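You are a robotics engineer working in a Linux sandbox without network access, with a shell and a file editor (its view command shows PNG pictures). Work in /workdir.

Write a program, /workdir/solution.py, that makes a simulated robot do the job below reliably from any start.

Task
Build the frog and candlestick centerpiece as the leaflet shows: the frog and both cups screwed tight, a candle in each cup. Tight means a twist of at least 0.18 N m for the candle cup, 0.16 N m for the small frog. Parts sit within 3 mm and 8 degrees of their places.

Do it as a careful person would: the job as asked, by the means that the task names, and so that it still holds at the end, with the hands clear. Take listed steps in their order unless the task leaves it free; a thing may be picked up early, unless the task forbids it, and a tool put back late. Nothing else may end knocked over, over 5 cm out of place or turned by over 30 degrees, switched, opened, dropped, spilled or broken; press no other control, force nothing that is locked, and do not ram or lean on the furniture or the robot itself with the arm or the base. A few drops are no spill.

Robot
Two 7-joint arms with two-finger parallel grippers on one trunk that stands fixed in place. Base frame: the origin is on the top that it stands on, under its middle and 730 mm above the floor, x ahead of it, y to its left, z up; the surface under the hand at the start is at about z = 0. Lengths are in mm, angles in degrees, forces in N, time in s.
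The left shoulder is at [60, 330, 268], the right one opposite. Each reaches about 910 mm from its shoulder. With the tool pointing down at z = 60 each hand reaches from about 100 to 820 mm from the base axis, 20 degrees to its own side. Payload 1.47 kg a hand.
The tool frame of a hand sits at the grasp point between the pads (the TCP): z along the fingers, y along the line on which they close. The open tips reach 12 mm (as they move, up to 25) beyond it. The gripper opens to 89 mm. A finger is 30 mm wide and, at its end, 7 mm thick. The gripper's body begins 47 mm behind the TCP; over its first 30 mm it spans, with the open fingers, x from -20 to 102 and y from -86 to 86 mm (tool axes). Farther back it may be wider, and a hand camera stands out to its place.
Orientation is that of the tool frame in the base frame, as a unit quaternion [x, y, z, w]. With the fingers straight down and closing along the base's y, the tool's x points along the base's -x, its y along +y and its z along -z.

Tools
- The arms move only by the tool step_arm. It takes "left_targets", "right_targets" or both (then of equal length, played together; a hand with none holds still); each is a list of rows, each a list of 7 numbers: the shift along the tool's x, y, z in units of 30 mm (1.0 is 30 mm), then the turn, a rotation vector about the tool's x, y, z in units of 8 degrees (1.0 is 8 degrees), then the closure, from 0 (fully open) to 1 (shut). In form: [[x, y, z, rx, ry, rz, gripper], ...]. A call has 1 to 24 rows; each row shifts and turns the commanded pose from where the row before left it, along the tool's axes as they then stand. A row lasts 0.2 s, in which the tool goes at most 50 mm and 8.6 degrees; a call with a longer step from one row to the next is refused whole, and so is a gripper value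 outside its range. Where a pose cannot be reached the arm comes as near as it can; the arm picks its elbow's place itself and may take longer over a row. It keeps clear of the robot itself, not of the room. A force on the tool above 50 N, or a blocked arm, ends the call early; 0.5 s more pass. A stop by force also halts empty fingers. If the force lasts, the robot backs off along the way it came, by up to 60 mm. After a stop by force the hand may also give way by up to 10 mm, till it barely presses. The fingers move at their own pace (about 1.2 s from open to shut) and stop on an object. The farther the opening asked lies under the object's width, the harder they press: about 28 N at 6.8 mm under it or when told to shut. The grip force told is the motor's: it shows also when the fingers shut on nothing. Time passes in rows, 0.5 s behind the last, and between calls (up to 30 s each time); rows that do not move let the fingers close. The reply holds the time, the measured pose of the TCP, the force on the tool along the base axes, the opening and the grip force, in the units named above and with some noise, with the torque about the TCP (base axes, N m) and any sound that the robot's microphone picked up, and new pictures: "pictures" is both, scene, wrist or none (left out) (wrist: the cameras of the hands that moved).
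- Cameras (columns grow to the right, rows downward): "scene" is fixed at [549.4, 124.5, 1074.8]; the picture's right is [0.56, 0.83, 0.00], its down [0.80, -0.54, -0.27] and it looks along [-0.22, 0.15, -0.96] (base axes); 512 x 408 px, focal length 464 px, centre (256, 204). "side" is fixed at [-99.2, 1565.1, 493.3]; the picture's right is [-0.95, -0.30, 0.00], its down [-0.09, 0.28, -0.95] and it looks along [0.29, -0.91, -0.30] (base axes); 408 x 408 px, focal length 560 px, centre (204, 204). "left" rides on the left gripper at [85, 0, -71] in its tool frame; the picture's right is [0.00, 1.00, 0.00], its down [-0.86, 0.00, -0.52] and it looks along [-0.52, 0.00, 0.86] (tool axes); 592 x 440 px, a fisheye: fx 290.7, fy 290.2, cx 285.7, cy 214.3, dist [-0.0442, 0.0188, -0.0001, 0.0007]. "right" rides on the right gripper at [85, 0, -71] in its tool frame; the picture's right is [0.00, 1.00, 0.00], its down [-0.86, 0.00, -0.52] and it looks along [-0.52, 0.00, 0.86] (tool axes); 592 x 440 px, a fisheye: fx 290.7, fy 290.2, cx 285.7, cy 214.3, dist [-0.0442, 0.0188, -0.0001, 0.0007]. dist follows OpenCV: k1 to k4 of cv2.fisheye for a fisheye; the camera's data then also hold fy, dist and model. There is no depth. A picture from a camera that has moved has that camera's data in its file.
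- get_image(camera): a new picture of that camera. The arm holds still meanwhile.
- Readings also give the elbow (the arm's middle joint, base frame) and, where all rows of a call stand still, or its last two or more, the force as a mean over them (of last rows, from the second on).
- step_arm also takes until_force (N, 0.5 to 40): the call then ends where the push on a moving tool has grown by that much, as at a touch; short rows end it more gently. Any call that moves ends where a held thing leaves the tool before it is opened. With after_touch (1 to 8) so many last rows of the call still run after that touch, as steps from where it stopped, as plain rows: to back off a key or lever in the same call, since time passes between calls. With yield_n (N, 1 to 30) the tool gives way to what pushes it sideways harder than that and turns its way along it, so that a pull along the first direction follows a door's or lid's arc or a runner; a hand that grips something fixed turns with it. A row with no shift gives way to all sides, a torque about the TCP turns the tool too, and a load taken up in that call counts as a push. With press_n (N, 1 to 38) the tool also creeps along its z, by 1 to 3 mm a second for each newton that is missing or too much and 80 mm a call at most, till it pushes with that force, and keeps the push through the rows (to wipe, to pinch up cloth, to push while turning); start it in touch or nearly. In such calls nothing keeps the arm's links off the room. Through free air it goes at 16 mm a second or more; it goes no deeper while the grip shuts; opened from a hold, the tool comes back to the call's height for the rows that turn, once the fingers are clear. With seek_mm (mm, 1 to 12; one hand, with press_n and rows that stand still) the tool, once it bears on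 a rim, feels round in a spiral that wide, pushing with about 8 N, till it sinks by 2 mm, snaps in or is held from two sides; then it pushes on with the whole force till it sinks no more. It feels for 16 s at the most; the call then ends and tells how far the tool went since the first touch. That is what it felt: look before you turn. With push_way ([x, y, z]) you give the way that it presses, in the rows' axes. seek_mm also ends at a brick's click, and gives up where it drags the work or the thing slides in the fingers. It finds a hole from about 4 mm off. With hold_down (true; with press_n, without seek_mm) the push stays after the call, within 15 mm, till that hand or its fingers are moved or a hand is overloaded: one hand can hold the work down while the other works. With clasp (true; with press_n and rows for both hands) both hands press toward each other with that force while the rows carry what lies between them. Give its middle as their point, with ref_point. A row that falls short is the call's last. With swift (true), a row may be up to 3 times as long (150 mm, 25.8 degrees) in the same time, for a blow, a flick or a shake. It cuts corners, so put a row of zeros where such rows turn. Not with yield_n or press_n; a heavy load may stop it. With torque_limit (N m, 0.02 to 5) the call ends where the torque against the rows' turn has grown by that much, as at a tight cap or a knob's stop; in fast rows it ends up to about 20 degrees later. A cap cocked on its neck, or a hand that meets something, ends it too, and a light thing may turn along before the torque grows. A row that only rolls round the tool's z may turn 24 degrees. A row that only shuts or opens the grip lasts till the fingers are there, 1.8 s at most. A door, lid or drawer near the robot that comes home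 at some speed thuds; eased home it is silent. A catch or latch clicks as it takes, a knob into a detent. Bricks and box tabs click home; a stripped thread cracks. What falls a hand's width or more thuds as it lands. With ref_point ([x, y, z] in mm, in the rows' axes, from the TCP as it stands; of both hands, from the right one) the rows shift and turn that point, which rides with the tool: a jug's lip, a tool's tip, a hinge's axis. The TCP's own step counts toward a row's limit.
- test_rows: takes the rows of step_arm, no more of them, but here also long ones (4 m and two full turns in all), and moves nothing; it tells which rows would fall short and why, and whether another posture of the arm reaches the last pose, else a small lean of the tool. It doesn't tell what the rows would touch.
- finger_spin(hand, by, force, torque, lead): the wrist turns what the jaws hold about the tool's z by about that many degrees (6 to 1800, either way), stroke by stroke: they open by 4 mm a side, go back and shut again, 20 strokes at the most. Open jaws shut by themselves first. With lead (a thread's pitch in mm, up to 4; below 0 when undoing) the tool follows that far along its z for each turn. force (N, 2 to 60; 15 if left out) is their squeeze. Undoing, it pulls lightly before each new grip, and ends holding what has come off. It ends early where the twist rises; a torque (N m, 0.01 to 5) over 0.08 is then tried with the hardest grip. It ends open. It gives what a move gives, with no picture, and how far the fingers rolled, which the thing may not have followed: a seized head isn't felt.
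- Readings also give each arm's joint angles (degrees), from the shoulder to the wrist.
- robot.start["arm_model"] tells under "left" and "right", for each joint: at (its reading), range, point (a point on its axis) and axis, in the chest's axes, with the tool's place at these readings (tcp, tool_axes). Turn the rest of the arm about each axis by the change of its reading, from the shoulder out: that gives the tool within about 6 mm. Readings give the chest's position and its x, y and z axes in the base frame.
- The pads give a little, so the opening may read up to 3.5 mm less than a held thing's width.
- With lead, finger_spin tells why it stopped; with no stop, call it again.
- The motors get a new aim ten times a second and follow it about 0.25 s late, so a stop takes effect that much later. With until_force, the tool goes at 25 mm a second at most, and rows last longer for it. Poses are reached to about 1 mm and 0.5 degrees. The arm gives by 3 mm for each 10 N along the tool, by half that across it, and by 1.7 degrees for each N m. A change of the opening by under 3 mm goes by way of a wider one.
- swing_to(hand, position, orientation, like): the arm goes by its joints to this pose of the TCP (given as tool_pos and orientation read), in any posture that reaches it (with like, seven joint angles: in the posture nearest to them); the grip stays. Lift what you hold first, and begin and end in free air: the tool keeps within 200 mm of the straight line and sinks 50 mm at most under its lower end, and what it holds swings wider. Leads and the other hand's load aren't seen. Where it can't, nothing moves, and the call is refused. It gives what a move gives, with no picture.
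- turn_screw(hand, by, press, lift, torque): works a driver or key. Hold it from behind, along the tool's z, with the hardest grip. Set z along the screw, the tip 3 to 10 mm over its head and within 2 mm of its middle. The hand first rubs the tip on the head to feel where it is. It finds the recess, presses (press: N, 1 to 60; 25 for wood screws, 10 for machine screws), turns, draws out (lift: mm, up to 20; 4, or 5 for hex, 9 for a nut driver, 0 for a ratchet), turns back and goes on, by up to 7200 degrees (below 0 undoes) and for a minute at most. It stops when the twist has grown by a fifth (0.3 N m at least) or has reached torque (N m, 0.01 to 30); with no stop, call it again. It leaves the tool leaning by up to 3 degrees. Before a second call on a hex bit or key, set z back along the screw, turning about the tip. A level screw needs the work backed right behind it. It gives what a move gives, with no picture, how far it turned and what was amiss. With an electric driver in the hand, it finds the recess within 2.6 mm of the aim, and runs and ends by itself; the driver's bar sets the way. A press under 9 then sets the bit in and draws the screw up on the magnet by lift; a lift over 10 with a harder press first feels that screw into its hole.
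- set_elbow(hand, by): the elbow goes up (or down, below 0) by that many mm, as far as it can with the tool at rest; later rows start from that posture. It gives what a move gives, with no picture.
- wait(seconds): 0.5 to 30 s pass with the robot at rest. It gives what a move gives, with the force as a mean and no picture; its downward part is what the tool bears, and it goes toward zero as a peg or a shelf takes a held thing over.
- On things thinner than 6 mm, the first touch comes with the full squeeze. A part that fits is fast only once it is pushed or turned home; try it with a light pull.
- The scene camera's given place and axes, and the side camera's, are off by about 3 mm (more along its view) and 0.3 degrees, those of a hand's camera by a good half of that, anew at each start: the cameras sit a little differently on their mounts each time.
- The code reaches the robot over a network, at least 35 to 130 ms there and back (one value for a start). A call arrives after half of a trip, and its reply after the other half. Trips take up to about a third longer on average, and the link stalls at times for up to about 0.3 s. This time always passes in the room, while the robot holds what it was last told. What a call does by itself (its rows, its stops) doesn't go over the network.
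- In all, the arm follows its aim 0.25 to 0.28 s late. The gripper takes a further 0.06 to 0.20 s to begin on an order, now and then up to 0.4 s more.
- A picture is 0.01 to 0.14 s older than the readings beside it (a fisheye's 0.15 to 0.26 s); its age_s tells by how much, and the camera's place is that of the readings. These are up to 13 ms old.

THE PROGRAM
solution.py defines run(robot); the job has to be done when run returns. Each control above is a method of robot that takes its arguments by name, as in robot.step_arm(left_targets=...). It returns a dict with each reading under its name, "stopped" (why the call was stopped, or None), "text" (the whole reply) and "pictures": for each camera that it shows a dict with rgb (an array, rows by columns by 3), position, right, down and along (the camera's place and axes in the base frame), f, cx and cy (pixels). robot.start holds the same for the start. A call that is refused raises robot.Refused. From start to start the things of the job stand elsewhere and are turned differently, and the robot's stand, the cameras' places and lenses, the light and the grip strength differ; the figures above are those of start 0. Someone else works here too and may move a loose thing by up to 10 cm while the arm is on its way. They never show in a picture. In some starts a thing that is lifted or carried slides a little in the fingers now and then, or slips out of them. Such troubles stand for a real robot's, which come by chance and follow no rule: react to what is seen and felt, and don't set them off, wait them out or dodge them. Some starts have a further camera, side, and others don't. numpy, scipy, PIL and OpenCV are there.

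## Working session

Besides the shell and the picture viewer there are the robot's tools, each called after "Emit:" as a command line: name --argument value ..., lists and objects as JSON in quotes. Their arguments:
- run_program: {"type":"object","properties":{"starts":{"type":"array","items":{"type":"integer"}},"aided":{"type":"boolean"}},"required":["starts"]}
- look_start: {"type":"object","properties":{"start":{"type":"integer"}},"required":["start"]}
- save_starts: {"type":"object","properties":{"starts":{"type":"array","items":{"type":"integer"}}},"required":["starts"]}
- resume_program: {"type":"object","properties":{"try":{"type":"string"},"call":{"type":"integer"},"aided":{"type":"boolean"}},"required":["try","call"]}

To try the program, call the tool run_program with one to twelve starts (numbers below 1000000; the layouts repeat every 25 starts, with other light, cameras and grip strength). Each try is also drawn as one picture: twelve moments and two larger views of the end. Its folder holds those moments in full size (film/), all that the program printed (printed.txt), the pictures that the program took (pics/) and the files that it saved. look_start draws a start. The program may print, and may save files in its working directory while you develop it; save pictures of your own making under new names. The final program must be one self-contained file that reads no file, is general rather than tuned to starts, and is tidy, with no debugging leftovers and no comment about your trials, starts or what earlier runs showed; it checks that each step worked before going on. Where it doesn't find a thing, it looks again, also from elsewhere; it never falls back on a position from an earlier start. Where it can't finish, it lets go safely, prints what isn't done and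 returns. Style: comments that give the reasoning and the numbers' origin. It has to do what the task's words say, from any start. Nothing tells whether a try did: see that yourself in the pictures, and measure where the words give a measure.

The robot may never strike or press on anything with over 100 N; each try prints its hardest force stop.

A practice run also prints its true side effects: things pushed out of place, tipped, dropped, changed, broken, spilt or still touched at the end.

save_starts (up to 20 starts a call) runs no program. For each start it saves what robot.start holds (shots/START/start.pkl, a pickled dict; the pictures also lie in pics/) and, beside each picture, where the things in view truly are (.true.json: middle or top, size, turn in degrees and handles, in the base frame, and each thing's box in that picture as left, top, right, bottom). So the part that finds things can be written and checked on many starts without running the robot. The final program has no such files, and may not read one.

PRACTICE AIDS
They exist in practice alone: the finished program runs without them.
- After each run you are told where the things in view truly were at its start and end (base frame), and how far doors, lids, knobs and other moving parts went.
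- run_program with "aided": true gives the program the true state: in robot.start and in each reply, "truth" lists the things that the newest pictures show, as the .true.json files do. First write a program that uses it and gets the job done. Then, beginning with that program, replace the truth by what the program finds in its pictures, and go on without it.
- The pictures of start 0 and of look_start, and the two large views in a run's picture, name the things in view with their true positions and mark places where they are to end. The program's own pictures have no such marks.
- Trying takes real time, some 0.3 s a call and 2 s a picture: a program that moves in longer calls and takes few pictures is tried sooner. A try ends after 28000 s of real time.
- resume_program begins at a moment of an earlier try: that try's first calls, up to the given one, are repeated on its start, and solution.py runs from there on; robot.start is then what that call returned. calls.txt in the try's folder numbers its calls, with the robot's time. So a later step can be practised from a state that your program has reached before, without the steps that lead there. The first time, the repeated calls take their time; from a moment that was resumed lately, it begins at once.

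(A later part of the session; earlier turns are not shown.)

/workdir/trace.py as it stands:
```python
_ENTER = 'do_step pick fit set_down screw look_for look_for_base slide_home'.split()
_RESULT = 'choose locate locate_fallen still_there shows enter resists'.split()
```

Emit:
run_program --starts '[0,1,3,4,5,6,7,8,9,10]' --aided true

```text
start 0: the program ran to its end; ended at 434 s after 225 calls; force stops 0; side effects: none; picture: runs/024_start0/film.png
truly, at the start (base frame, mm): three-rod base middle [345.0, 381.0, 90.0], turned -89.0 degrees; round foot middle [486.0, 611.0, 9.0], turned -21.0 degrees; ball bead middle [254.0, 52.0, 15.0], turned -145.0 degrees; vase spindle middle [97.0, 730.0, 26.0], turned -47.0 degrees; spacer ring middle [376.0, 180.0, 5.0], turned 165.0 degrees; spool spindle middle [265.0, 661.0, 15.0], turned 180.0 degrees; drip pan middle [458.0, -48.0, 6.0], turned -61.0 degrees; finial foot middle [155.0, 126.0, 9.0], turned 28.0 degrees; tapered stem middle [227.0, 479.0, 11.0], turned 47.0 degrees; finial collar middle [391.0, 592.0, 5.0], turned 175.0 degrees; finial ball middle [460.0, 238.0, 25.0], turned 100.0 degrees; round foot middle [356.0, -6.0, 9.0], turned -115.0 degrees; vase spindle middle [256.0, 144.0, 26.0], turned -159.0 degrees; ball bead middle [465.0, 419.0, 15.0], turned 72.0 degrees; drip pan middle [127.0, -19.0, 6.0], turned 166.0 degrees; short candle middle [397.0, 74.0, 44.0], turned -28.0 degrees
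truly, at the end (base frame, mm): three-rod base middle [345.0, 381.0, 90.0], turned -89.0 degrees; round foot middle [486.0, 611.0, 9.0], turned -21.0 degrees; ball bead middle [254.0, 52.0, 15.0], turned -145.0 degrees; vase spindle middle [97.0, 730.0, 26.0], turned -47.0 degrees; spacer ring middle [376.0, 180.0, 5.0], turned 165.0 degrees; spool spindle middle [413.0, 701.0, 15.0], turned 87.0 degrees; drip pan middle [458.0, -48.0, 6.0], turned -61.0 degrees; finial foot middle [155.0, 126.0, 9.0], turned 28.0 degrees; tapered stem middle [227.0, 479.0, 11.0], turned 47.0 degrees; finial collar middle [391.0, 592.0, 5.0], turned 175.0 degrees; finial ball middle [451.0, 186.0, 25.0], turned 102.0 degrees; round foot middle [356.0, -6.0, 9.0], turned -115.0 degrees; vase spindle middle [331.0, 741.0, 26.0], turned -67.0 degrees; ball bead middle [465.0, 419.0, 15.0], turned 72.0 degrees; drip pan middle [127.0, -19.0, 6.0], turned 166.0 degrees; short candle middle [397.0, 74.0, 44.0], turned -28.0 degrees
t=222 finial ball the finial ball is not where it was
t=222 finial ball no way there
t=380 frog the frog does not sit right in the grip

start 1: the program ran to its end; ended at 309 s after 154 calls; force stops 0; side effects: none; picture: runs/024_start1/film.png
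truly, at the start (base frame, mm): three-rod base middle [321.0, -129.0, 90.0], turned 90.0 degrees; round foot middle [143.0, 113.0, 9.0], turned 4.0 degrees; ball bead middle [213.0, -72.0, 15.0], turned -166.0 degrees; vase spindle middle [290.0, 151.0, 26.0], turned -144.0 degrees; spacer ring middle [85.0, -116.0, 5.0], turned 85.0 degrees; spool spindle middle [355.0, 124.0, 15.0], turned 122.0 degrees; drip pan middle [261.0, -383.0, 6.0], turned 54.0 degrees; finial foot middle [439.0, -217.0, 9.0], turned 108.0 degrees; tapered stem middle [203.0, 34.0, 11.0], turned -68.0 degrees; finial collar middle [370.0, 227.0, 5.0], turned 79.0 degrees; finial ball middle [220.0, -488.0, 25.0], turned -118.0 degrees; round foot middle [78.0, -548.0, 9.0], turned 23.0 degrees; vase spindle middle [396.0, -531.0, 26.0], turned -175.0 degrees; ball bead middle [280.0, 284.0, 15.0], turned -84.0 degrees; drip pan middle [413.0, -296.0, 6.0], turned 98.0 degrees; short candle middle [156.0, -277.0, 44.0], turned 11.0 degrees
truly, at the end (base frame, mm): three-rod base middle [321.0, -129.0, 90.0], turned 90.0 degrees; round foot middle [143.0, 113.0, 9.0], turned 4.0 degrees; ball bead middle [213.0, -72.0, 15.0], turned -166.0 degrees; vase spindle middle [290.0, 151.0, 26.0], turned -144.0 degrees; spacer ring middle [85.0, -116.0, 5.0], turned 85.0 degrees; spool spindle middle [466.0, -16.0, 15.0], turned -30.0 degrees; drip pan middle [261.0, -383.0, 6.0], turned 54.0 degrees; finial foot middle [439.0, -217.0, 9.0], turned 108.0 degrees; tapered stem middle [203.0, 34.0, 11.0], turned -68.0 degrees; finial collar middle [370.0, 227.0, 5.0], turned 79.0 degrees; finial ball middle [153.0, -445.0, 25.0], turned -116.0 degrees; round foot middle [78.0, -548.0, 9.0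], turned 23.0 degrees; vase spindle middle [396.0, -531.0, 26.0], turned -175.0 degrees; ball bead middle [430.0, 115.0, 15.0], turned -66.0 degrees; drip pan middle [413.0, -296.0, 6.0], turned 98.0 degrees; short candle middle [156.0, -277.0, 44.0], turned 11.0 degrees
t=151 frog no way there
t=151 frog no way there
t=167 finial ball the finial ball is not where it was
t=167 finial ball no way there

start 3: the program ran to its end; ended at 495 s after 240 calls; force stops 0; side effects: none; picture: runs/024_start3/film.png
truly, at the start (base frame, mm): three-rod base middle [343.0, -231.0, 90.0], turned -90.0 degrees; round foot middle [243.0, 161.0, 9.0], turned -36.0 degrees; ball bead middle [117.0, -225.0, 15.0], turned 76.0 degrees; vase spindle middle [388.0, 56.0, 26.0], turned -1.0 degrees; spacer ring middle [222.0, -361.0, 5.0], turned 127.0 degrees; spool spindle middle [433.0, -124.0, 15.0], turned 61.0 degrees; drip pan middle [581.0, -502.0, 6.0], turned -85.0 degrees; finial foot middle [136.0, -431.0, 9.0], turned 50.0 degrees; tapered stem middle [614.0, 53.0, 11.0], turned -10.0 degrees; finial collar middle [200.0, -170.0, 5.0], turned 118.0 degrees; finial ball middle [413.0, -509.0, 25.0], turned -1.0 degrees; round foot middle [404.0, -607.0, 9.0], turned -57.0 degrees; vase spindle middle [342.0, -484.0, 26.0], turned 174.0 degrees; ball bead middle [309.0, -34.0, 15.0], turned 99.0 degrees; drip pan middle [120.0, -56.0, 6.0], turned -153.0 degrees; short candle middle [522.0, -549.0, 44.0], turned -102.0 degrees
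truly, at the end (base frame, mm): three-rod base middle [343.0, -231.0, 90.0], turned -90.0 degrees; round foot middle [243.0, 161.0, 9.0], turned -36.0 degrees; ball bead middle [117.0, -225.0, 15.0], turned 76.0 degrees; vase spindle middle [388.0, 56.0, 26.0], turned -1.0 degrees; spacer ring middle [222.0, -361.0, 5.0], turned 127.0 degrees; spool spindle middle [533.0, 79.0, 15.0], turned 117.0 degrees; drip pan middle [581.0, -502.0, 6.0], turned -85.0 degrees; finial foot middle [136.0, -431.0, 9.0], turned 50.0 degrees; tapered stem middle [248.0, 27.0, 11.0], turned -84.0 degrees; finial collar middle [200.0, -170.0, 5.0], turned 118.0 degrees; finial ball middle [413.0, -509.0, 25.0], turned -1.0 degrees; round foot middle [404.0, -607.0, 9.0], turned -57.0 degrees; vase spindle middle [342.0, -484.0, 26.0], turned 174.0 degrees; ball bead middle [309.0, -34.0, 15.0], turned 99.0 degrees; drip pan middle [216.0, -83.0, 6.0], turned 141.0 degrees; short candle middle [522.0, -549.0, 44.0], turned -102.0 degrees
t=434 spool spindle something has been moved

start 4: the program ran to its end; ended at 634 s after 318 calls; force stops 0; side effects: none; picture: runs/024_start4/film.png
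truly, at the start (base frame, mm): three-rod base middle [334.0, -336.0, 90.0], turned -89.0 degrees; round foot middle [130.0, -5.0, 9.0], turned 34.0 degrees; ball bead middle [215.0, -627.0, 15.0], turned -162.0 degrees; vase spindle middle [451.0, -380.0, 26.0], turned -111.0 degrees; spacer ring middle [235.0, -328.0, 5.0], turned -92.0 degrees; spool spindle middle [430.0, -178.0, 15.0], turned -25.0 degrees; drip pan middle [440.0, -722.0, 6.0], turned -178.0 degrees; finial foot middle [118.0, -554.0, 9.0], turned 174.0 degrees; tapered stem middle [330.0, 67.0, 11.0], turned 144.0 degrees; finial collar middle [216.0, 9.0, 5.0], turned -143.0 degrees; finial ball middle [116.0, -439.0, 25.0], turned -158.0 degrees; round foot middle [200.0, -540.0, 9.0], turned -59.0 degrees; vase spindle middle [425.0, -271.0, 26.0], turned -120.0 degrees; ball bead middle [391.0, -55.0, 15.0], turned 107.0 degrees; drip pan middle [209.0, -151.0, 6.0], turned 43.0 degrees; short candle middle [409.0, -569.0, 44.0], turned -60.0 degrees
truly, at the end (base frame, mm): three-rod base middle [334.0, -336.0, 90.0], turned -89.0 degrees; round foot middle [130.0, -5.0, 9.0], turned 34.0 degrees; ball bead middle [552.0, -17.0, 15.0], turned -24.0 degrees; vase spindle middle [451.0, -380.0, 26.0], turned -111.0 degrees; spacer ring middle [235.0, -328.0, 5.0], turned -92.0 degrees; spool spindle middle [476.0, -121.0, 15.0], turned -25.0 degrees; drip pan middle [440.0, -722.0, 6.0], turned -178.0 degrees; finial foot middle [118.0, -554.0, 9.0], turned 174.0 degrees; tapered stem middle [330.0, 67.0, 11.0], turned 144.0 degrees; finial collar middle [216.0, 9.0, 5.0], turned -143.0 degrees; finial ball middle [116.0, -439.0, 25.0], turned -158.0 degrees; round foot middle [200.0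, -540.0, 9.0], turned -59.0 degrees; vase spindle middle [425.0, -271.0, 26.0], turned -120.0 degrees; ball bead middle [391.0, -55.0, 15.0], turned 107.0 degrees; drip pan middle [268.0, 104.0, 6.0], turned -169.0 degrees; short candle middle [409.0, -569.0, 44.0], turned -60.0 degrees
t=114 spool spindle the spool spindle is not between the fingers
t=129 spool spindle the spool spindle is not where it was
t=392 frog something has been moved
t=413 frog something has been moved
t=420 frog something has been moved

start 5: the program ran to its end; ended at 608 s after 290 calls; force stops 0; side effects: none; picture: runs/024_start5/film.png
truly, at the start (base frame, mm): three-rod base middle [361.0, 49.0, 90.0], turned -87.0 degrees; round foot middle [457.0, 410.0, 9.0], turned -6.0 degrees; ball bead middle [142.0, 157.0, 15.0], turned -102.0 degrees; vase spindle middle [256.0, 276.0, 26.0], turned -144.0 degrees; spacer ring middle [284.0, 402.0, 5.0], turned 180.0 degrees; spool spindle middle [355.0, 322.0, 15.0], turned -26.0 degrees; drip pan middle [56.0, -95.0, 6.0], turned 129.0 degrees; finial foot middle [118.0, -199.0, 9.0], turned 86.0 degrees; tapered stem middle [460.0, 243.0, 11.0], turned 15.0 degrees; finial collar middle [186.0, 283.0, 5.0], turned 157.0 degrees; finial ball middle [412.0, -254.0, 25.0], turned 149.0 degrees; round foot middle [575.0, -372.0, 9.0], turned -22.0 degrees; vase spindle middle [251.0, -201.0, 26.0], turned 121.0 degrees; ball bead middle [465.0, 14.0, 15.0], turned -132.0 degrees; drip pan middle [224.0, 61.0, 6.0], turned -23.0 degrees; short candle middle [320.0, -137.0, 44.0], turned 45.0 degrees
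truly, at the end (base frame, mm): three-rod base middle [361.0, 49.0, 90.0], turned -87.0 degrees; round foot middle [457.0, 410.0, 9.0], turned -6.0 degrees; ball bead middle [142.0, 157.0, 15.0], turned -102.0 degrees; vase spindle middle [256.0, 276.0, 26.0], turned -144.0 degrees; spacer ring middle [284.0, 402.0, 5.0], turned 180.0 degrees; spool spindle middle [497.0, 571.0, 15.0], turned -109.0 degrees; drip pan middle [56.0, -95.0, 6.0], turned 129.0 degrees; finial foot middle [340.0, 488.0, 9.0], turned -26.0 degrees; tapered stem middle [460.0, 243.0, 11.0], turned 15.0 degrees; finial collar middle [186.0, 283.0, 5.0], turned 157.0 degrees; finial ball middle [412.0, -254.0, 25.0], turned 149.0 degrees; round foot middle [575.0, -372.0, 9.0], turned -22.0 degrees; vase spindle middle [251.0, -201.0, 26.0], turned 121.0 degrees; ball bead middle [153.0, -21.0, 15.0], turned -177.0 degrees; drip pan middle [224.0, 61.0, 6.0], turned -23.0 degrees; short candle middle [320.0, -137.0, 44.0], turned 45.0 degrees
t=368 candle cup something has been moved
t=380 candle cup something has been moved

start 6: the program ran to its end; ended at 708 s after 349 calls; force stops 0; side effects: none; picture: runs/024_start6/film.png
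truly, at the start (base frame, mm): three-rod base middle [338.0, -423.0, 90.0], turned -90.0 degrees; round foot middle [465.0, -67.0, 9.0], turned -19.0 degrees; ball bead middle [508.0, -716.0, 15.0], turned 127.0 degrees; vase spindle middle [446.0, -209.0, 26.0], turned -130.0 degrees; spacer ring middle [254.0, -111.0, 5.0], turned 124.0 degrees; spool spindle middle [355.0, -146.0, 15.0], turned 43.0 degrees; drip pan middle [327.0, -707.0, 6.0], turned -38.0 degrees; finial foot middle [232.0, -800.0, 9.0], turned 4.0 degrees; tapered stem middle [105.0, -201.0, 11.0], turned -43.0 degrees; finial collar middle [240.0, -327.0, 5.0], turned -84.0 degrees; finial ball middle [75.0, -800.0, 25.0], turned -117.0 degrees; round foot middle [79.0, -590.0, 9.0], turned 51.0 degrees; vase spindle middle [448.0, -524.0, 26.0], turned -4.0 degrees; ball bead middle [69.0, -114.0, 15.0], turned 57.0 degrees; drip pan middle [231.0, -558.0, 6.0], turned -11.0 degrees; short candle middle [364.0, -632.0, 44.0], turned -106.0 degrees
truly, at the end (base frame, mm): three-rod base middle [338.0, -423.0, 90.0], turned -90.0 degrees; round foot middle [465.0, -67.0, 9.0], turned -19.0 degrees; ball bead middle [438.0, -681.0, 15.0], turned 121.0 degrees; vase spindle middle [446.0, -209.0, 26.0], turned -130.0 degrees; spacer ring middle [254.0, -111.0, 5.0], turned 124.0 degrees; spool spindle middle [211.0, -722.0, 15.0], turned -171.0 degrees; drip pan middle [327.0, -707.0, 6.0], turned -38.0 degrees; finial foot middle [175.0, -766.0, 27.0], turned 146.0 degrees; tapered stem middle [105.0, -201.0, 11.0], turned -43.0 degrees; finial collar middle [240.0, -327.0, 5.0], turned -84.0 degrees; finial ball middle [75.0, -800.0, 25.0], turned -117.0 degrees; round foot middle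 [202.0, -64.0, 9.0], turned -15.0 degrees; vase spindle middle [448.0, -524.0, 26.0], turned -4.0 degrees; ball bead middle [410.0, -801.0, 15.0], turned -101.0 degrees; drip pan middle [231.0, -558.0, 6.0], turned -11.0 degrees; short candle middle [364.0, -632.0, 44.0], turned -106.0 degrees
t=110 ball bead the ball bead is not between the fingers

start 7: the program ran to its end; ended at 1262 s after 560 calls; force stops 0; side effects: none; picture: runs/024_start7/film.png
truly, at the start (base frame, mm): three-rod base middle [350.0, 253.0, 90.0], turned -89.0 degrees; round foot middle [133.0, 493.0, 9.0], turned 165.0 degrees; ball bead middle [278.0, -22.0, 15.0], turned 103.0 degrees; vase spindle middle [464.0, 529.0, 26.0], turned -112.0 degrees; spacer ring middle [477.0, 337.0, 5.0], turned 63.0 degrees; spool spindle middle [137.0, 613.0, 15.0], turned -98.0 degrees; drip pan middle [508.0, -62.0, 6.0], turned -127.0 degrees; finial foot middle [193.0, 29.0, 9.0], turned -134.0 degrees; tapered stem middle [252.0, 370.0, 11.0], turned 146.0 degrees; finial collar middle [479.0, 424.0, 5.0], turned 54.0 degrees; finial ball middle [365.0, 40.0, 25.0], turned -107.0 degrees; round foot middle [97.0, -33.0, 9.0], turned -47.0 degrees; vase spindle middle [484.0, 183.0, 26.0], turned -177.0 degrees; ball bead middle [184.0, 254.0, 15.0], turned -60.0 degrees; drip pan middle [273.0, 516.0, 6.0], turned 113.0 degrees; short candle middle [74.0, -107.0, 44.0], turned -153.0 degrees
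truly, at the end (base frame, mm): three-rod base middle [350.0, 253.0, 90.0], turned -89.0 degrees; round foot middle [133.0, 493.0, 9.0], turned 165.0 degrees; ball bead middle [250.0, 56.0, 15.0], turned 70.0 degrees; vase spindle middle [464.0, 529.0, 26.0], turned -112.0 degrees; spacer ring middle [477.0, 337.0, 5.0], turned 63.0 degrees; spool spindle middle [137.0, 613.0, 15.0], turned -98.0 degrees; drip pan middle [508.0, -62.0, 6.0], turned -127.0 degrees; finial foot middle [381.0, 570.0, 9.0], turned -87.0 degrees; tapered stem middle [252.0, 370.0, 11.0], turned 146.0 degrees; finial collar middle [479.0, 424.0, 5.0], turned 54.0 degrees; finial ball middle [372.0, -33.0, 25.0], turned -162.0 degrees; round foot middle [97.0, -33.0, 9.0], turned -47.0 degrees; vase spindle middle [484.0, 183.0, 26.0], turned -177.0 degrees; ball bead middle [184.0, 254.0, 15.0], turned -60.0 degrees; drip pan middle [273.0, 516.0, 6.0], turned 113.0 degrees; short candle middle [74.0, -107.0, 44.0], turned -153.0 degrees
t=664 candle the candle is not where it was
t=794 candle the candle is not where it was
t=942 candle the candle is not between the fingers
t=965 candle the candle is not where it was
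t=1104 candle out of reach
t=1124 candle the candle is not where it was

start 8: the program ran to its end; ended at 597 s after 284 calls; force stops 0; side effects: none; picture: runs/024_start8/film.png
truly, at the start (base frame, mm): three-rod base middle [343.0, -138.0, 90.0], turned -90.0 degrees; round foot middle [119.0, 199.0, 9.0], turned -124.0 degrees; ball bead middle [261.0, -444.0, 15.0], turned -134.0 degrees; vase spindle middle [204.0, -141.0, 26.0], turned -119.0 degrees; spacer ring middle [356.0, 118.0, 5.0], turned 81.0 degrees; spool spindle middle [234.0, 62.0, 15.0], turned 37.0 degrees; drip pan middle [236.0, -247.0, 6.0], turned -1.0 degrees; finial foot middle [199.0, -349.0, 9.0], turned -40.0 degrees; tapered stem middle [269.0, 168.0, 11.0], turned -133.0 degrees; finial collar middle [605.0, 144.0, 5.0], turned -152.0 degrees; finial ball middle [463.0, -481.0, 25.0], turned 13.0 degrees; round foot middle [72.0, -453.0, 9.0], turned 153.0 degrees; vase spindle middle [435.0, -6.0, 26.0], turned 165.0 degrees; ball bead middle [166.0, -59.0, 15.0], turned 107.0 degrees; drip pan middle [95.0, 53.0, 6.0], turned 142.0 degrees; short candle middle [347.0, -416.0, 44.0], turned 26.0 degrees
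truly, at the end (base frame, mm): three-rod base middle [343.0, -138.0, 90.0], turned -90.0 degrees; round foot middle [119.0, 199.0, 9.0], turned -124.0 degrees; ball bead middle [533.0, -581.0, 15.0], turned 49.0 degrees; vase spindle middle [204.0, -141.0, 26.0], turned -119.0 degrees; spacer ring middle [356.0, 118.0, 5.0], turned 81.0 degrees; spool spindle middle [234.0, 62.0, 15.0], turned 37.0 degrees; drip pan middle [236.0, -247.0, 6.0], turned -1.0 degrees; finial foot middle [199.0, -349.0, 9.0], turned -40.0 degrees; tapered stem middle [447.0, 142.0, 11.0], turned -51.0 degrees; finial collar middle [605.0, 144.0, 5.0], turned -152.0 degrees; finial ball middle [463.0, -481.0, 25.0], turned 13.0 degrees; round foot middle [72.0, -453.0, 9.0], turned 153.0 degrees; vase spindle middle [435.0, -6.0, 26.0], turned 165.0 degrees; ball bead middle [166.0, -59.0, 15.0], turned 107.0 degrees; drip pan middle [95.0, 53.0, 6.0], turned 142.0 degrees; short candle middle [412.0, 240.0, 44.0], turned 6.0 degrees
t=177 ball bead the fingers did not get round the part
t=194 ball bead the fingers did not get round the part

start 9: the program ran to its end; ended at 914 s after 454 calls; force stops 0; side effects: none; picture: runs/024_start9/film.png
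truly, at the start (base frame, mm): three-rod base middle [355.0, 2.0, 90.0], turned -85.0 degrees; round foot middle [142.0, 171.0, 9.0], turned -47.0 degrees; ball bead middle [474.0, -361.0, 15.0], turned -2.0 degrees; vase spindle middle [355.0, 211.0, 26.0], turned 25.0 degrees; spacer ring middle [65.0, 132.0, 5.0], turned -64.0 degrees; spool spindle middle [213.0, 138.0, 15.0], turned -163.0 degrees; drip pan middle [317.0, -361.0, 6.0], turned 31.0 degrees; finial foot middle [177.0, -380.0, 9.0], turned -108.0 degrees; tapered stem middle [210.0, 378.0, 11.0], turned -157.0 degrees; finial collar middle [192.0, 261.0, 5.0], turned -13.0 degrees; finial ball middle [45.0, -433.0, 25.0], turned 31.0 degrees; round foot middle [246.0, -125.0, 9.0], turned 23.0 degrees; vase spindle middle [321.0, -191.0, 26.0], turned 121.0 degrees; ball bead middle [104.0, -87.0, 15.0], turned -18.0 degrees; drip pan middle [96.0, 51.0, 6.0], turned -128.0 degrees; short candle middle [473.0, -299.0, 44.0], turned -33.0 degrees
truly, at the end (base frame, mm): three-rod base middle [355.0, 2.0, 90.0], turned -85.0 degrees; round foot middle [142.0, 171.0, 9.0], turned -47.0 degrees; ball bead middle [474.0, -361.0, 15.0], turned -2.0 degrees; vase spindle middle [355.0, 211.0, 26.0], turned 25.0 degrees; spacer ring middle [65.0, 132.0, 5.0], turned -64.0 degrees; spool spindle middle [415.0, -218.0, 15.0], turned -43.0 degrees; drip pan middle [320.0, -360.0, 6.0], turned 31.0 degrees; finial foot middle [437.0, -442.0, 9.0], turned -6.0 degrees; tapered stem middle [210.0, 378.0, 11.0], turned -157.0 degrees; finial collar middle [192.0, 261.0, 5.0], turned -13.0 degrees; finial ball middle [45.0, -433.0, 25.0], turned 31.0 degrees; round foot middle [246.0, -125.0, 9.0],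 turned 23.0 degrees; vase spindle middle [321.0, -191.0, 26.0], turned 121.0 degrees; ball bead middle [104.0, -87.0, 15.0], turned -18.0 degrees; drip pan middle [96.0, 51.0, 6.0], turned -128.0 degrees; short candle middle [478.0, 277.0, 11.0], turned -128.0 degrees
t=172 finial foot the fingers did not get round the part
t=316 spool spindle something has been moved
t=469 candle the candle is not between the fingers
t=785 frog the frog does not sit right in the grip

start 10: the program ran to its end; ended at 648 s after 304 calls; force stops 0; side effects: none; picture: runs/024_start10/film.png
truly, at the start (base frame, mm): three-rod base middle [339.0, -132.0, 90.0], turned -92.0 degrees; round foot middle [154.0, 160.0, 9.0], turned 64.0 degrees; ball bead middle [518.0, -561.0, 15.0], turned -119.0 degrees; vase spindle middle [237.0, -10.0, 26.0], turned -120.0 degrees; spacer ring middle [197.0, -169.0, 5.0], turned 29.0 degrees; spool spindle middle [425.0, -172.0, 15.0], turned -91.0 degrees; drip pan middle [228.0, -417.0, 6.0], turned -70.0 degrees; finial foot middle [187.0, -273.0, 9.0], turned 72.0 degrees; tapered stem middle [251.0, -86.0, 11.0], turned 81.0 degrees; finial collar middle [430.0, 170.0, 5.0], turned -62.0 degrees; finial ball middle [412.0, -448.0, 25.0], turned 82.0 degrees; round foot middle [84.0, -454.0, 9.0], turned -121.0 degrees; vase spindle middle [447.0, -265.0, 26.0], turned 39.0 degrees; ball bead middle [322.0, 192.0, 15.0], turned -44.0 degrees; drip pan middle [269.0, 110.0, 6.0], turned -5.0 degrees; short candle middle [297.0, -327.0, 44.0], turned -93.0 degrees
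truly, at the end (base frame, mm): three-rod base middle [339.0, -132.0, 90.0], turned -92.0 degrees; round foot middle [181.0, 40.0, 9.0], turned -7.0 degrees; ball bead middle [518.0, -561.0, 15.0], turned -119.0 degrees; vase spindle middle [237.0, -10.0, 26.0], turned -120.0 degrees; spacer ring middle [197.0, -169.0, 5.0], turned 29.0 degrees; spool spindle middle [491.0, -440.0, 15.0], turned -61.0 degrees; drip pan middle [228.0, -417.0, 6.0], turned -70.0 degrees; finial foot middle [187.0, -273.0, 9.0], turned 72.0 degrees; tapered stem middle [251.0, -86.0, 11.0], turned 81.0 degrees; finial collar middle [430.0, 170.0, 5.0], turned -62.0 degrees; finial ball middle [314.0, -501.0, 25.0], turned 67.0 degrees; round foot middle [84.0, -454.0, 9.0], turned -121.0 degrees; vase spindle middle [447.0, -265.0, 26.0], turned 39.0 degrees; ball bead middle [322.0, 192.0, 15.0], turned -44.0 degrees; drip pan middle [269.0, 110.0, 6.0], turned -5.0 degrees; short candle middle [297.0, -327.0, 44.0], turned -93.0 degrees
t=183 candle cup something has been moved
t=209 candle cup something has been moved
t=280 candle cup stopped in row 9 (right hand): the arm was blocked; the commanded pose is now the measured one
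```

```bash
cd /workdir; ls; wc -l src/*; cat build.sh; ls -d tries/* 2>/dev/null | tail -30
```

```text
_m.py
base_exp.py
both.sh
build.sh
cal0.py
camlib.py
colstat.py
dev.py
exp_a.py
exp_drop.py
exp_fall.py
exp_torque.py
fit1.py
kin.py
mont.py
old
pics
prof.py
proto_common.py
proto_fall.py
runs
shots
solution.py
src
start0
surv
t_bore.py
t_cal.py
t_cal2.py
t_cand.py
t_close.py
t_cls.py
t_fall.py
t_fall2.py
t_fall3.py
t_frog2.py
t_frogpics.py
t_inset.py
t_inv.py
t_mos.py
t_ov.py
t_plan.py
t_pole.py
t_refit.py
t_room.py
t_seek.py
t_sheet.py
t_sits.py
t_slide.py
t_surv.py
t_tq.py
t_tri.py
t_x.py
trace.py
truthlib.py
view
vlib.py
wrap.py
  114 src/p0_head.py
  245 src/p1_view.py
  359 src/p2_find.py
  124 src/p3_table.py
  158 src/p4_hand.py
  587 src/p5_job.py
 1587 total
#!/bin/bash
cd /workdir
cat src/p*.py > solution.py
if [ "$1" != final ]; then cat trace.py wrap.py >> solution.py; [ -n "$1" ] && cat $1 >> solution.py; fi
python3 -c "import solution" && wc -l solution.py
```

```bash
cd /workdir; cat src/p0_head.py src/p1_view.py
```

```text
"""Builds the frog and candlestick centerpiece with two arms and their wrist cameras.

The table is surveyed once; then each part is looked at from close by, gripped, carried to
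its rod, felt onto it and checked. Lengths are in mm, angles in degrees, forces in N.
"""
from collections import namedtuple
from contextlib import contextmanager

import cv2
import numpy as np
from scipy.optimize import least_squares, linear_sum_assignment
from scipy.spatial.transform import Rotation

# ------------------------------------------------------------------------------------ the kit

Kind = namedtuple("Kind", "colour profile width reach")


def ball_profile(radius, height):
    """Outline of a ball that is cut flat at both ends of its bore."""
    return [(np.sqrt(radius ** 2 - (z - height / 2) ** 2), z) for z in np.linspace(0, height, 7)]


# profile: (radius, height) corners of the turned outline, measured on close-up pictures.
# width: where the pads meet the part. reach: how high over the part's underside the finger tips
# end. Flat parts need all the depth there is; balls and the vase are held round their widest
# girth; the stem by its straight neck, as the jaws would squeeze its cone out; cups and candles
# high enough for the tips to clear the pan and the cup below them.
KINDS = {
    "finial foot": Kind("green", [(28, 0), (28, 8), (15, 13), (15, 17)], 56, 1.5),
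    "tapered stem": Kind("green", [(16, 0), (16, 3), (10.5, 17), (10.5, 22)], 21, 13),
    "finial collar": Kind("green", [(14, 0), (18, 4), (18, 6), (13, 10)], 36, 1.5),
    "finial ball": Kind("green", ball_profile(28, 50), 56, 11),
    "frog": Kind("green", [(20, 0), (20, 7), (21, 20), (17, 42), (9, 56)], 40.5, 1.5),
    "round foot": Kind("white", [(25, 0), (25, 7), (11.5, 14), (11.5, 18)], 50, 1.5),
    "ball bead": Kind("brown", ball_profile(17, 29), 34, 3),
    "vase spindle": Kind("white", [(10, 0), (16, 7), (17.5, 15), (16, 24), (9, 42), (12, 48), (12, 52)], 35, 4),
    "spacer ring": Kind("brass", [(16, 0), (17, 1.5), (17, 7), (15.5, 9)], 34, 1.5),
    "spool spindle": Kind("blue", [(15, 0), (15, 5), (9, 15), (15, 25), (15, 30)], 30, 1.5),
    "drip pan": Kind("brass", [(14, 0), (25, 6), (25, 10), (24, 11)], 50, 1.5),
    "candle cup": Kind("brass", [(15.5, 0), (15.5, 31), (16.5, 32), (16.5, 34)], 31, 6),
    "candle": Kind("white", [(9.5, 0), (11, 3), (11, 78), (10, 80)], 22, 40),
}
HEIGHT = {name: kind.profile[-1][1] for name, kind in KINDS.items()}
RADIUS = {name: max(r for r, _ in kind.profile) for name, kind in KINDS.items()}
SCREWED = ("frog", "candle cup")
THREADED = tuple(name for name in KINDS if name not in (*SCREWED, "candle"))  # these slide down a rod
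TWO_WAY = ("finial collar", "finial ball", "ball bead", "spacer ring", "spool spindle")  # both ends alike
BORE = {name: 3.6 for name in THREADED} | {"candle cup": 11.5}  # radius of the hole on top

BASE_SIZE = (300, 90, 22)
ROD_RADIUS = 2.7
CUP_DEPTH = 21
RODS = {"tall": (105, 179.5), "middle": (0, 128), "short": (-105, 140)}  # along the base, tip height

# The leaflet's steps 2 to 10, in its order.
STEPS = (
    [(name, "middle") for name in ("finial foot", "tapered stem", "finial collar", "finial ball", "frog")]
    + [(name, "tall") for name in ("round foot", "ball bead", "vase spindle", "spacer ring",
                                   "spool spindle", "drip pan")]
    + [(name, "short") for name in ("round foot", "vase spindle", "ball bead", "drip pan")]
    + [("candle cup", "tall"), ("candle cup", "short"), ("candle", "short"), ("candle", "tall")]
)

# ----------------------------------------------------------------------------------- geometry

UP = np.array([0.0, 0.0, 1.0])
DOWN = np.diag([-1.0, 1.0, -1.0])  # the tool's axes with the fingers straight down


def turn(axis, angle):
    return Rotation.from_euler(axis, angle, degrees=True).as_matrix()


def spin(vector):
    return Rotation.from_rotvec(vector, degrees=True).as_matrix()


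def spin_of(matrix):
    return Rotation.from_matrix(matrix).as_rotvec(degrees=True)


def wrap(angle):
    return (angle + 180) % 360 - 180


def heading(angle):
    return np.stack([np.cos(np.radians(angle)), np.sin(np.radians(angle)), 0.0 * angle], -1)


def bearing(vector):
    return np.degrees(np.arctan2(vector[1], vector[0]))


def unit(vectors):
    return vectors / np.maximum(np.linalg.norm(vectors, axis=-1, keepdims=True), 1e-9)


def apart(p, q):
    """Distance between two points as seen from above."""
    return float(np.hypot(p[0] - q[0], p[1] - q[1]))


def ramp(x, zero, one):
    return np.clip((x - zero) / (one - zero), 0, 1)


def circles(profile, foot, axis=UP, count=32):
    """Points on the circles of a turned outline whose underside has its middle at foot."""
    u = unit(np.cross(axis, [1, 0, 0] if abs(axis[0]) < 0.9 else [0, 1, 0]))
    angles = np.linspace(0, 2 * np.pi, count, endpoint=False)[:, None]
    ring = np.cos(angles) * u + np.sin(angles) * np.cross(axis, u)
    return np.concatenate([foot + z * axis + r * ring for r, z in profile])


# ----------------------------------------------------------------------------------- pictures

# The wrist camera's place and axes (right, down, along) in the tool frame, from the data sheet.
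CAMERA_AT = np.array([85.0, 0.0, -71.0])
CAMERA_AXES = np.array([[0, 1, 0], [-0.856, 0, -0.517], [-0.517, 0, 0.856]])


def finger_tip(opening):
    """How far the tips reach beyond the TCP: they swing on 55 mm links, 12 mm out when open."""
    return np.sqrt(55 ** 2 - (opening / 2 - 9.04) ** 2) - 30.04


class View:
    """A picture, its camera, and how much each pixel looks like each material."""

    def __init__(self, picture, hand=None):
        self.hand, self.lens = hand, {k: v for k, v in picture.items() if k != "rgb"}
        self.size = np.array(picture["rgb"].shape[1::-1])
        self.axes = np.array([picture["right"], picture["down"], picture["along"]], float)
        self.position = np.array(picture["position"], float)
        self.usable = np.ones(picture["rgb"].shape[:2], np.uint8)
        if hand:
            self.tcp, self.tool = hand.position.copy(), self.axes.T @ CAMERA_AXES
            self.mask_gripper(hand.opening)
            self.remount(hand.mount)
        self.sort_colours(picture["rgb"])

    def remount(self, mount):
        """Places the camera by the tool's reading and the mount's error (shift, turn)."""
        self.position = self.tcp + self.tool @ (CAMERA_AT + mount[:3])
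        self.axes = CAMERA_AXES @ (self.tool @ spin(mount[3:])).T

    def mask_gripper(self, opening):
        """Leaves out the fingers, the palm and the black corners outside the fisheye's circle."""
        self.remount(np.zeros(6))
        self.usable[:] = 0
        cv2.circle(self.usable, (round(self.lens["cx"]), round(self.lens["cy"])), 300, 1, -1)
        self.usable[368:] = 0
        tip = finger_tip(opening)
        for side in (-1, 1):
            for section in ([(-1, 1), (10, 1), (16, -42), (-1, -42)], [(-1, -36), (18, -36), (44, -70), (-1, -70)]):
                corners = [(x, side * (opening / 2 + y), tip + z) for y, z in section for x in (-17, 17)]
                pixels = self.project(self.tcp + np.array(corners) @ self.tool.T)
                cv2.fillConvexPoly(self.usable, cv2.convexHull(pixels.round().astype(np.int32)), 0)

    def paint(self, mask, name, foot, axis, value):
        """Marks what a part hides, with 2 mm to spare."""
        pixels = self.project(circles([(r + 2, z) for r, z in KINDS[name].profile], foot, axis))
        cv2.fillConvexPoly(mask, cv2.convexHull(pixels.round().astype(np.int32)), value)

    def project(self, points):
        lens, q = self.lens, (points - self.position) @ self.axes.T
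        off = np.maximum(np.hypot(q[..., 0], q[..., 1]), 1e-9)
        if "dist" in lens:
            angle = np.arctan2(off, q[..., 2])
            radius = angle * np.polyval([*lens["dist"][::-1], 1], np.minimum(angle, 1.5) ** 2)
        else:
            radius = off / np.maximum(q[..., 2], 1e-3)
        focal = [lens["f"], lens.get("fy", lens["f"])]
        return q[..., :2] * (radius / off)[..., None] * focal + [lens["cx"], lens["cy"]]

    def rays(self, pixels):
        lens = self.lens
        q = (pixels - np.array([lens["cx"], lens["cy"]])) / [lens["f"], lens.get("fy", lens["f"])]
        radius = np.maximum(np.linalg.norm(q, axis=-1, keepdims=True), 1e-9)
        angle = np.arctan(radius)
        if "dist" in lens:
            for _ in range(5):
                angle = radius / np.polyval([*lens["dist"][::-1], 1], angle ** 2)
        return np.concatenate([q * np.sin(angle) / radius, np.cos(angle)], -1) @ self.axes

    def on_level(self, pixels, height):
        """Where the pixels' rays meet a level plane; rays that don't fall end far away."""
        rays = self.rays(pixels)
        return self.position + rays * ((height - self.position[2]) / np.minimum(rays[..., 2:], -1e-3))

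    def sample(self, image, pixels):
        flat = np.clip(pixels, -9, 9999).reshape(-1, 2).astype(np.float32)
        grid = np.resize(flat, (len(flat) // 1000 + 1, 1000, 2))  # cv2.remap wants short rows
        values = cv2.remap(image, grid, None, cv2.INTER_LINEAR)
        return values.reshape(-1, *image.shape[2:])[:len(flat)].reshape(pixels.shape[:-1] + image.shape[2:])

    def sees(self, pixels):
        return self.sample(self.usable, pixels) > 0

    def sort_colours(self, rgb):
        """Exposure and colour cast change with every picture, so colours are taken as log ratios
        to the table's. The table is the commonest warm tone where the work top should be."""
        logs = np.log(cv2.GaussianBlur(rgb.astype(np.float32), (0, 0), 0.6) + 6)
        tones = logs @ np.array([[1 / 3, 1, 0], [1 / 3, -1, 1], [1 / 3, 0, -1]], np.float32)
        pixels = np.mgrid[2:self.size[0]:5, 2:self.size[1]:5].reshape(2, -1).T.astype(float)
        ground = self.on_level(pixels, 0)
        wanted = self.sees(pixels) & (np.abs(ground[:, :2] - [300, 0]) < [380, 1000]).all(1)
        wood = self.sample(tones, pixels[wanted] if wanted.sum() > 300 else pixels)
        wood = wood[wood[:, 0] > np.log(30)] if (wood[:, 0] > np.log(30)).sum() > 100 else wood
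        warmth = wood[:, 1] + wood[:, 2]
        table = np.median(wood[np.abs(warmth - np.percentile(warmth, 75)) < 0.05], 0)
        for _ in range(3):
            table = np.median(wood[np.linalg.norm(wood[:, 1:] - table[1:], axis=1) < 0.1], 0)
        self.tones = (tones - table).astype(np.float32)

    def colour(self, name, pixels=None):
        """0 to 1 for each pixel. The limits lie midway between the materials' measured tones."""
        light, red, yellow = np.moveaxis(self.tones if pixels is None else self.sample(self.tones, pixels), -1, 0)
        if name == "green":
            return ramp(red, -0.14, -0.26) * ramp(yellow - red, 0.1, 0.3)
        if name == "blue":
            return ramp(red, -0.17, -0.27) * ramp(yellow, -0.24, -0.36)
        if name == "brass":
            return ramp(yellow - red, 0.08, 0.2) * ramp(red, -0.24, -0.18) * ramp(yellow - 0.25 * light, -0.2, -0.1)
        if name == "brown":
            return ramp(red - yellow, 0.06, 0.14) * ramp(red, -0.08, -0.02) * ramp(light, 0.2, 0)
        if name == "white":
            return ramp(red, -0.05, -0.1) * ramp(red, -0.28, -0.22) * ramp(yellow, 0, -0.05) * ramp(light, -0.4, -0.1)
        if name == "grey":
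            return ramp(yellow, -0.1, -0.18) * ramp(red, -0.02, -0.08) * ramp(red, -0.32, -0.26)
        return ramp(np.abs(red - 0.4 * yellow), 0.09, 0.05) * ramp(np.abs(yellow), 0.17, 0.11) * ramp(light, -1.4, -1.1)

    def normals(self, points, tangents):
        along = unit(self.project(points + 0.1 * unit(tangents)) - self.project(points))
        return along[:, ::-1] * [1, -1]

    def outline(self, name, foot, axis=UP, count=48):
        """Points spread evenly round a part's outline as seen from here, and its way at each.
        Stretches where the convex hull only bridges a waist are left out."""
        points = circles(KINDS[name].profile, foot, axis)
        sight = unit(points.mean(0) - self.position)
        across = unit(np.cross(sight, self.axes[1]))
        q = (points - self.position) @ np.array([across, np.cross(sight, across), sight]).T
        flat = (1000 * q[:, :2] / q[:, 2:]).astype(np.float32)
        hull = cv2.convexHull(flat, returnPoints=False)[:, 0]
        following = np.roll(hull, -1)
        lengths = np.linalg.norm(flat[following] - flat[hull], axis=1)
        ends = np.cumsum(lengths)
        at = (np.arange(count) + 0.5) / count * ends[-1]
        i = np.searchsorted(ends, at)
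        chords = points[following[i]] - points[hull[i]]
        spread = points[following[i]] - chords * ((ends[i] - at) / lengths[i])[:, None]
        bridge = (np.abs(following[i] // 32 - hull[i] // 32) > 1) & (np.linalg.norm(chords, axis=1) > 15)
        return spread[~bridge], chords[~bridge]

    def edge_strength(self, points, tangents, span):
        """For each model point, how much of an edge lies at each half pixel along its normal."""
        normals = self.normals(points, tangents)
        offsets = np.arange(-span - 1, span + 1.1, 0.5)
        pixels = self.project(points)[:, None] + offsets[:, None] * normals[:, None]
        tones = self.sample(self.tones, pixels) * [1, 3, 2.5]  # hue varies less than light does
        step = np.linalg.norm(tones[:, 4:] - tones[:, :-4], axis=2).astype(np.float32)
        peak = cv2.dilate(step, np.ones((1, 11)))
        # Wood grain steps by under 0.08 in two pixels, a part's edge by 0.25 or more.
        return ramp(step, 0.05, 0.25) * (step / (peak + 1e-6)) ** 4, normals


def bore(name, foot, axis=UP, count=16):
    """Points round the mouth of a part's hole, and the circle's way at each."""
    middle = foot + HEIGHT[name] * axis
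    points = circles([(BORE[name], 0)], middle, axis, count)
    return points, np.cross(axis, points - middle)


def find_bore(view, name, foot, axis=UP):
    """The pixel at the middle of a bore's mouth: where its rim is darkest inside against outside."""
    middle = view.project(foot + HEIGHT[name] * axis)
    rim = view.project(bore(name, foot, axis, 32)[0])
    shifts = np.mgrid[-32:33, -32:33].reshape(2, -1, 1).T[0, :, None] / 8
    outside, inside = (view.sample(view.tones, rim + way * unit(rim - middle) + shifts)[..., 0] for way in (1, -1))
    contrast = np.minimum(outside - inside, 0.8).mean(1)
    best = shifts[contrast.argmax(), 0]
    return middle + best if contrast.max() > 0.2 and np.abs(best).max() < 4 else None


def part_edges(view, name, foot, axis=UP):
    edges = [view.outline(name, foot, axis)]
    if name in BORE and (view.position - foot - HEIGHT[name] * axis) @ axis > 20:
        edges.append(bore(name, foot, axis))
    return tuple(np.concatenate(part) for part in zip(*edges))


def plinth(view, foot, axis=UP):
    """The near half of the frog's round plinth: its one edge that shows whichever way it faces."""
    toward = view.position - foot
    toward = unit(toward - (toward @ axis) * axis)
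    angles = np.radians(np.linspace(-80, 80, 33))[:, None]
    spokes = np.cos(angles) * toward + np.sin(angles) * np.cross(axis, toward)
    return foot + KINDS["frog"].profile[0][0] * spokes, np.cross(axis, spokes)


def find_plinth(view, foot):
    """The frog's foot: where the plinth's disc is all green and the green ends at its near edge."""
    shifts = np.mgrid[-16:17, -16:17, :1].reshape(3, -1).T[:, None]
    spokes, green = plinth(view, foot)[0] - foot, view.colour("green").astype(np.float32)
    inside, beyond, body = (view.sample(green, view.project(foot + shifts + points)).mean(1)
                            for points in (0.92 * spokes, 1.08 * spokes, circles([(18, 3), (10, 7)], 0)))
    foot = foot + shifts[np.argmax(inside - beyond + body), 0]
    return foot + [*match([(view, *plinth(view, foot))], LEVEL_SHIFTS, [1.5, 1.5])[0], 0]


def close_edges(view, name, foot, axis=UP):
    return plinth(view, foot, axis) if name == "frog" else part_edges(view, name, foot, axis)


def match(models, motions, spans):
    """Slides model edges over pictures. models: (view, points, tangents) each. motions: for each
    freedom, a function that gives the points' shift for one unit of it. spans: how far each is
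    searched. Gives the best amounts, and for each model the share of its edge that was found."""
    strengths, slopes, owners = [], [], []
    for index, (view, points, tangents) in enumerate(models):
        pixels = view.project(points)
        seen = view.sees(pixels)
        if seen.sum() < 6:
            continue
        points, pixels = points[seen], pixels[seen]
        strength, normals = view.edge_strength(points, tangents[seen], 30)
        slopes.append(np.stack([((view.project(points + move(points)) - pixels) * normals).sum(1) for move in motions]))
        strengths.append(strength)
        owners.append(np.full(len(points), index))
    best, shares = np.zeros(len(motions)), np.zeros(len(models))
    if not strengths:
        return best, shares
    strength, slope, owner = np.concatenate(strengths), np.concatenate(slopes, 1), np.concatenate(owners)
    rows = np.arange(len(owner))

    def found(amounts):
        at = np.clip(2 * (amounts @ slope + 30), 0, strength.shape[1] - 1.001)
        low = at.astype(int)
        return strength[rows, low] * (1 + low - at) + strength[rows, low + 1] * (at - low)

    # A coarse grid in steps of about a pixel, then finer ones round the best point.
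    spans = np.array(spans, float)
    steps = np.maximum(1 / np.abs(slope).max(1), spans / (20 if len(spans) < 3 else 7))
    for _ in range(3):
        ticks = [np.arange(-np.ceil(span / step), np.ceil(span / step) + 1) * step for span, step in zip(spans, steps)]
        grid = best + np.stack(np.meshgrid(*ticks), -1).reshape(-1, len(spans))
        best = grid[np.argmax(found(grid).sum(1))]
        spans, steps = steps, steps / 3
    return best, np.bincount(owner, found(best), len(models)) / np.maximum(np.bincount(owner, None, len(models)), 1)


def shift(vector):
    return lambda points: np.asarray(vector, float)


LEVEL_SHIFTS = [shift([1, 0, 0]), shift([0, 1, 0])]
```

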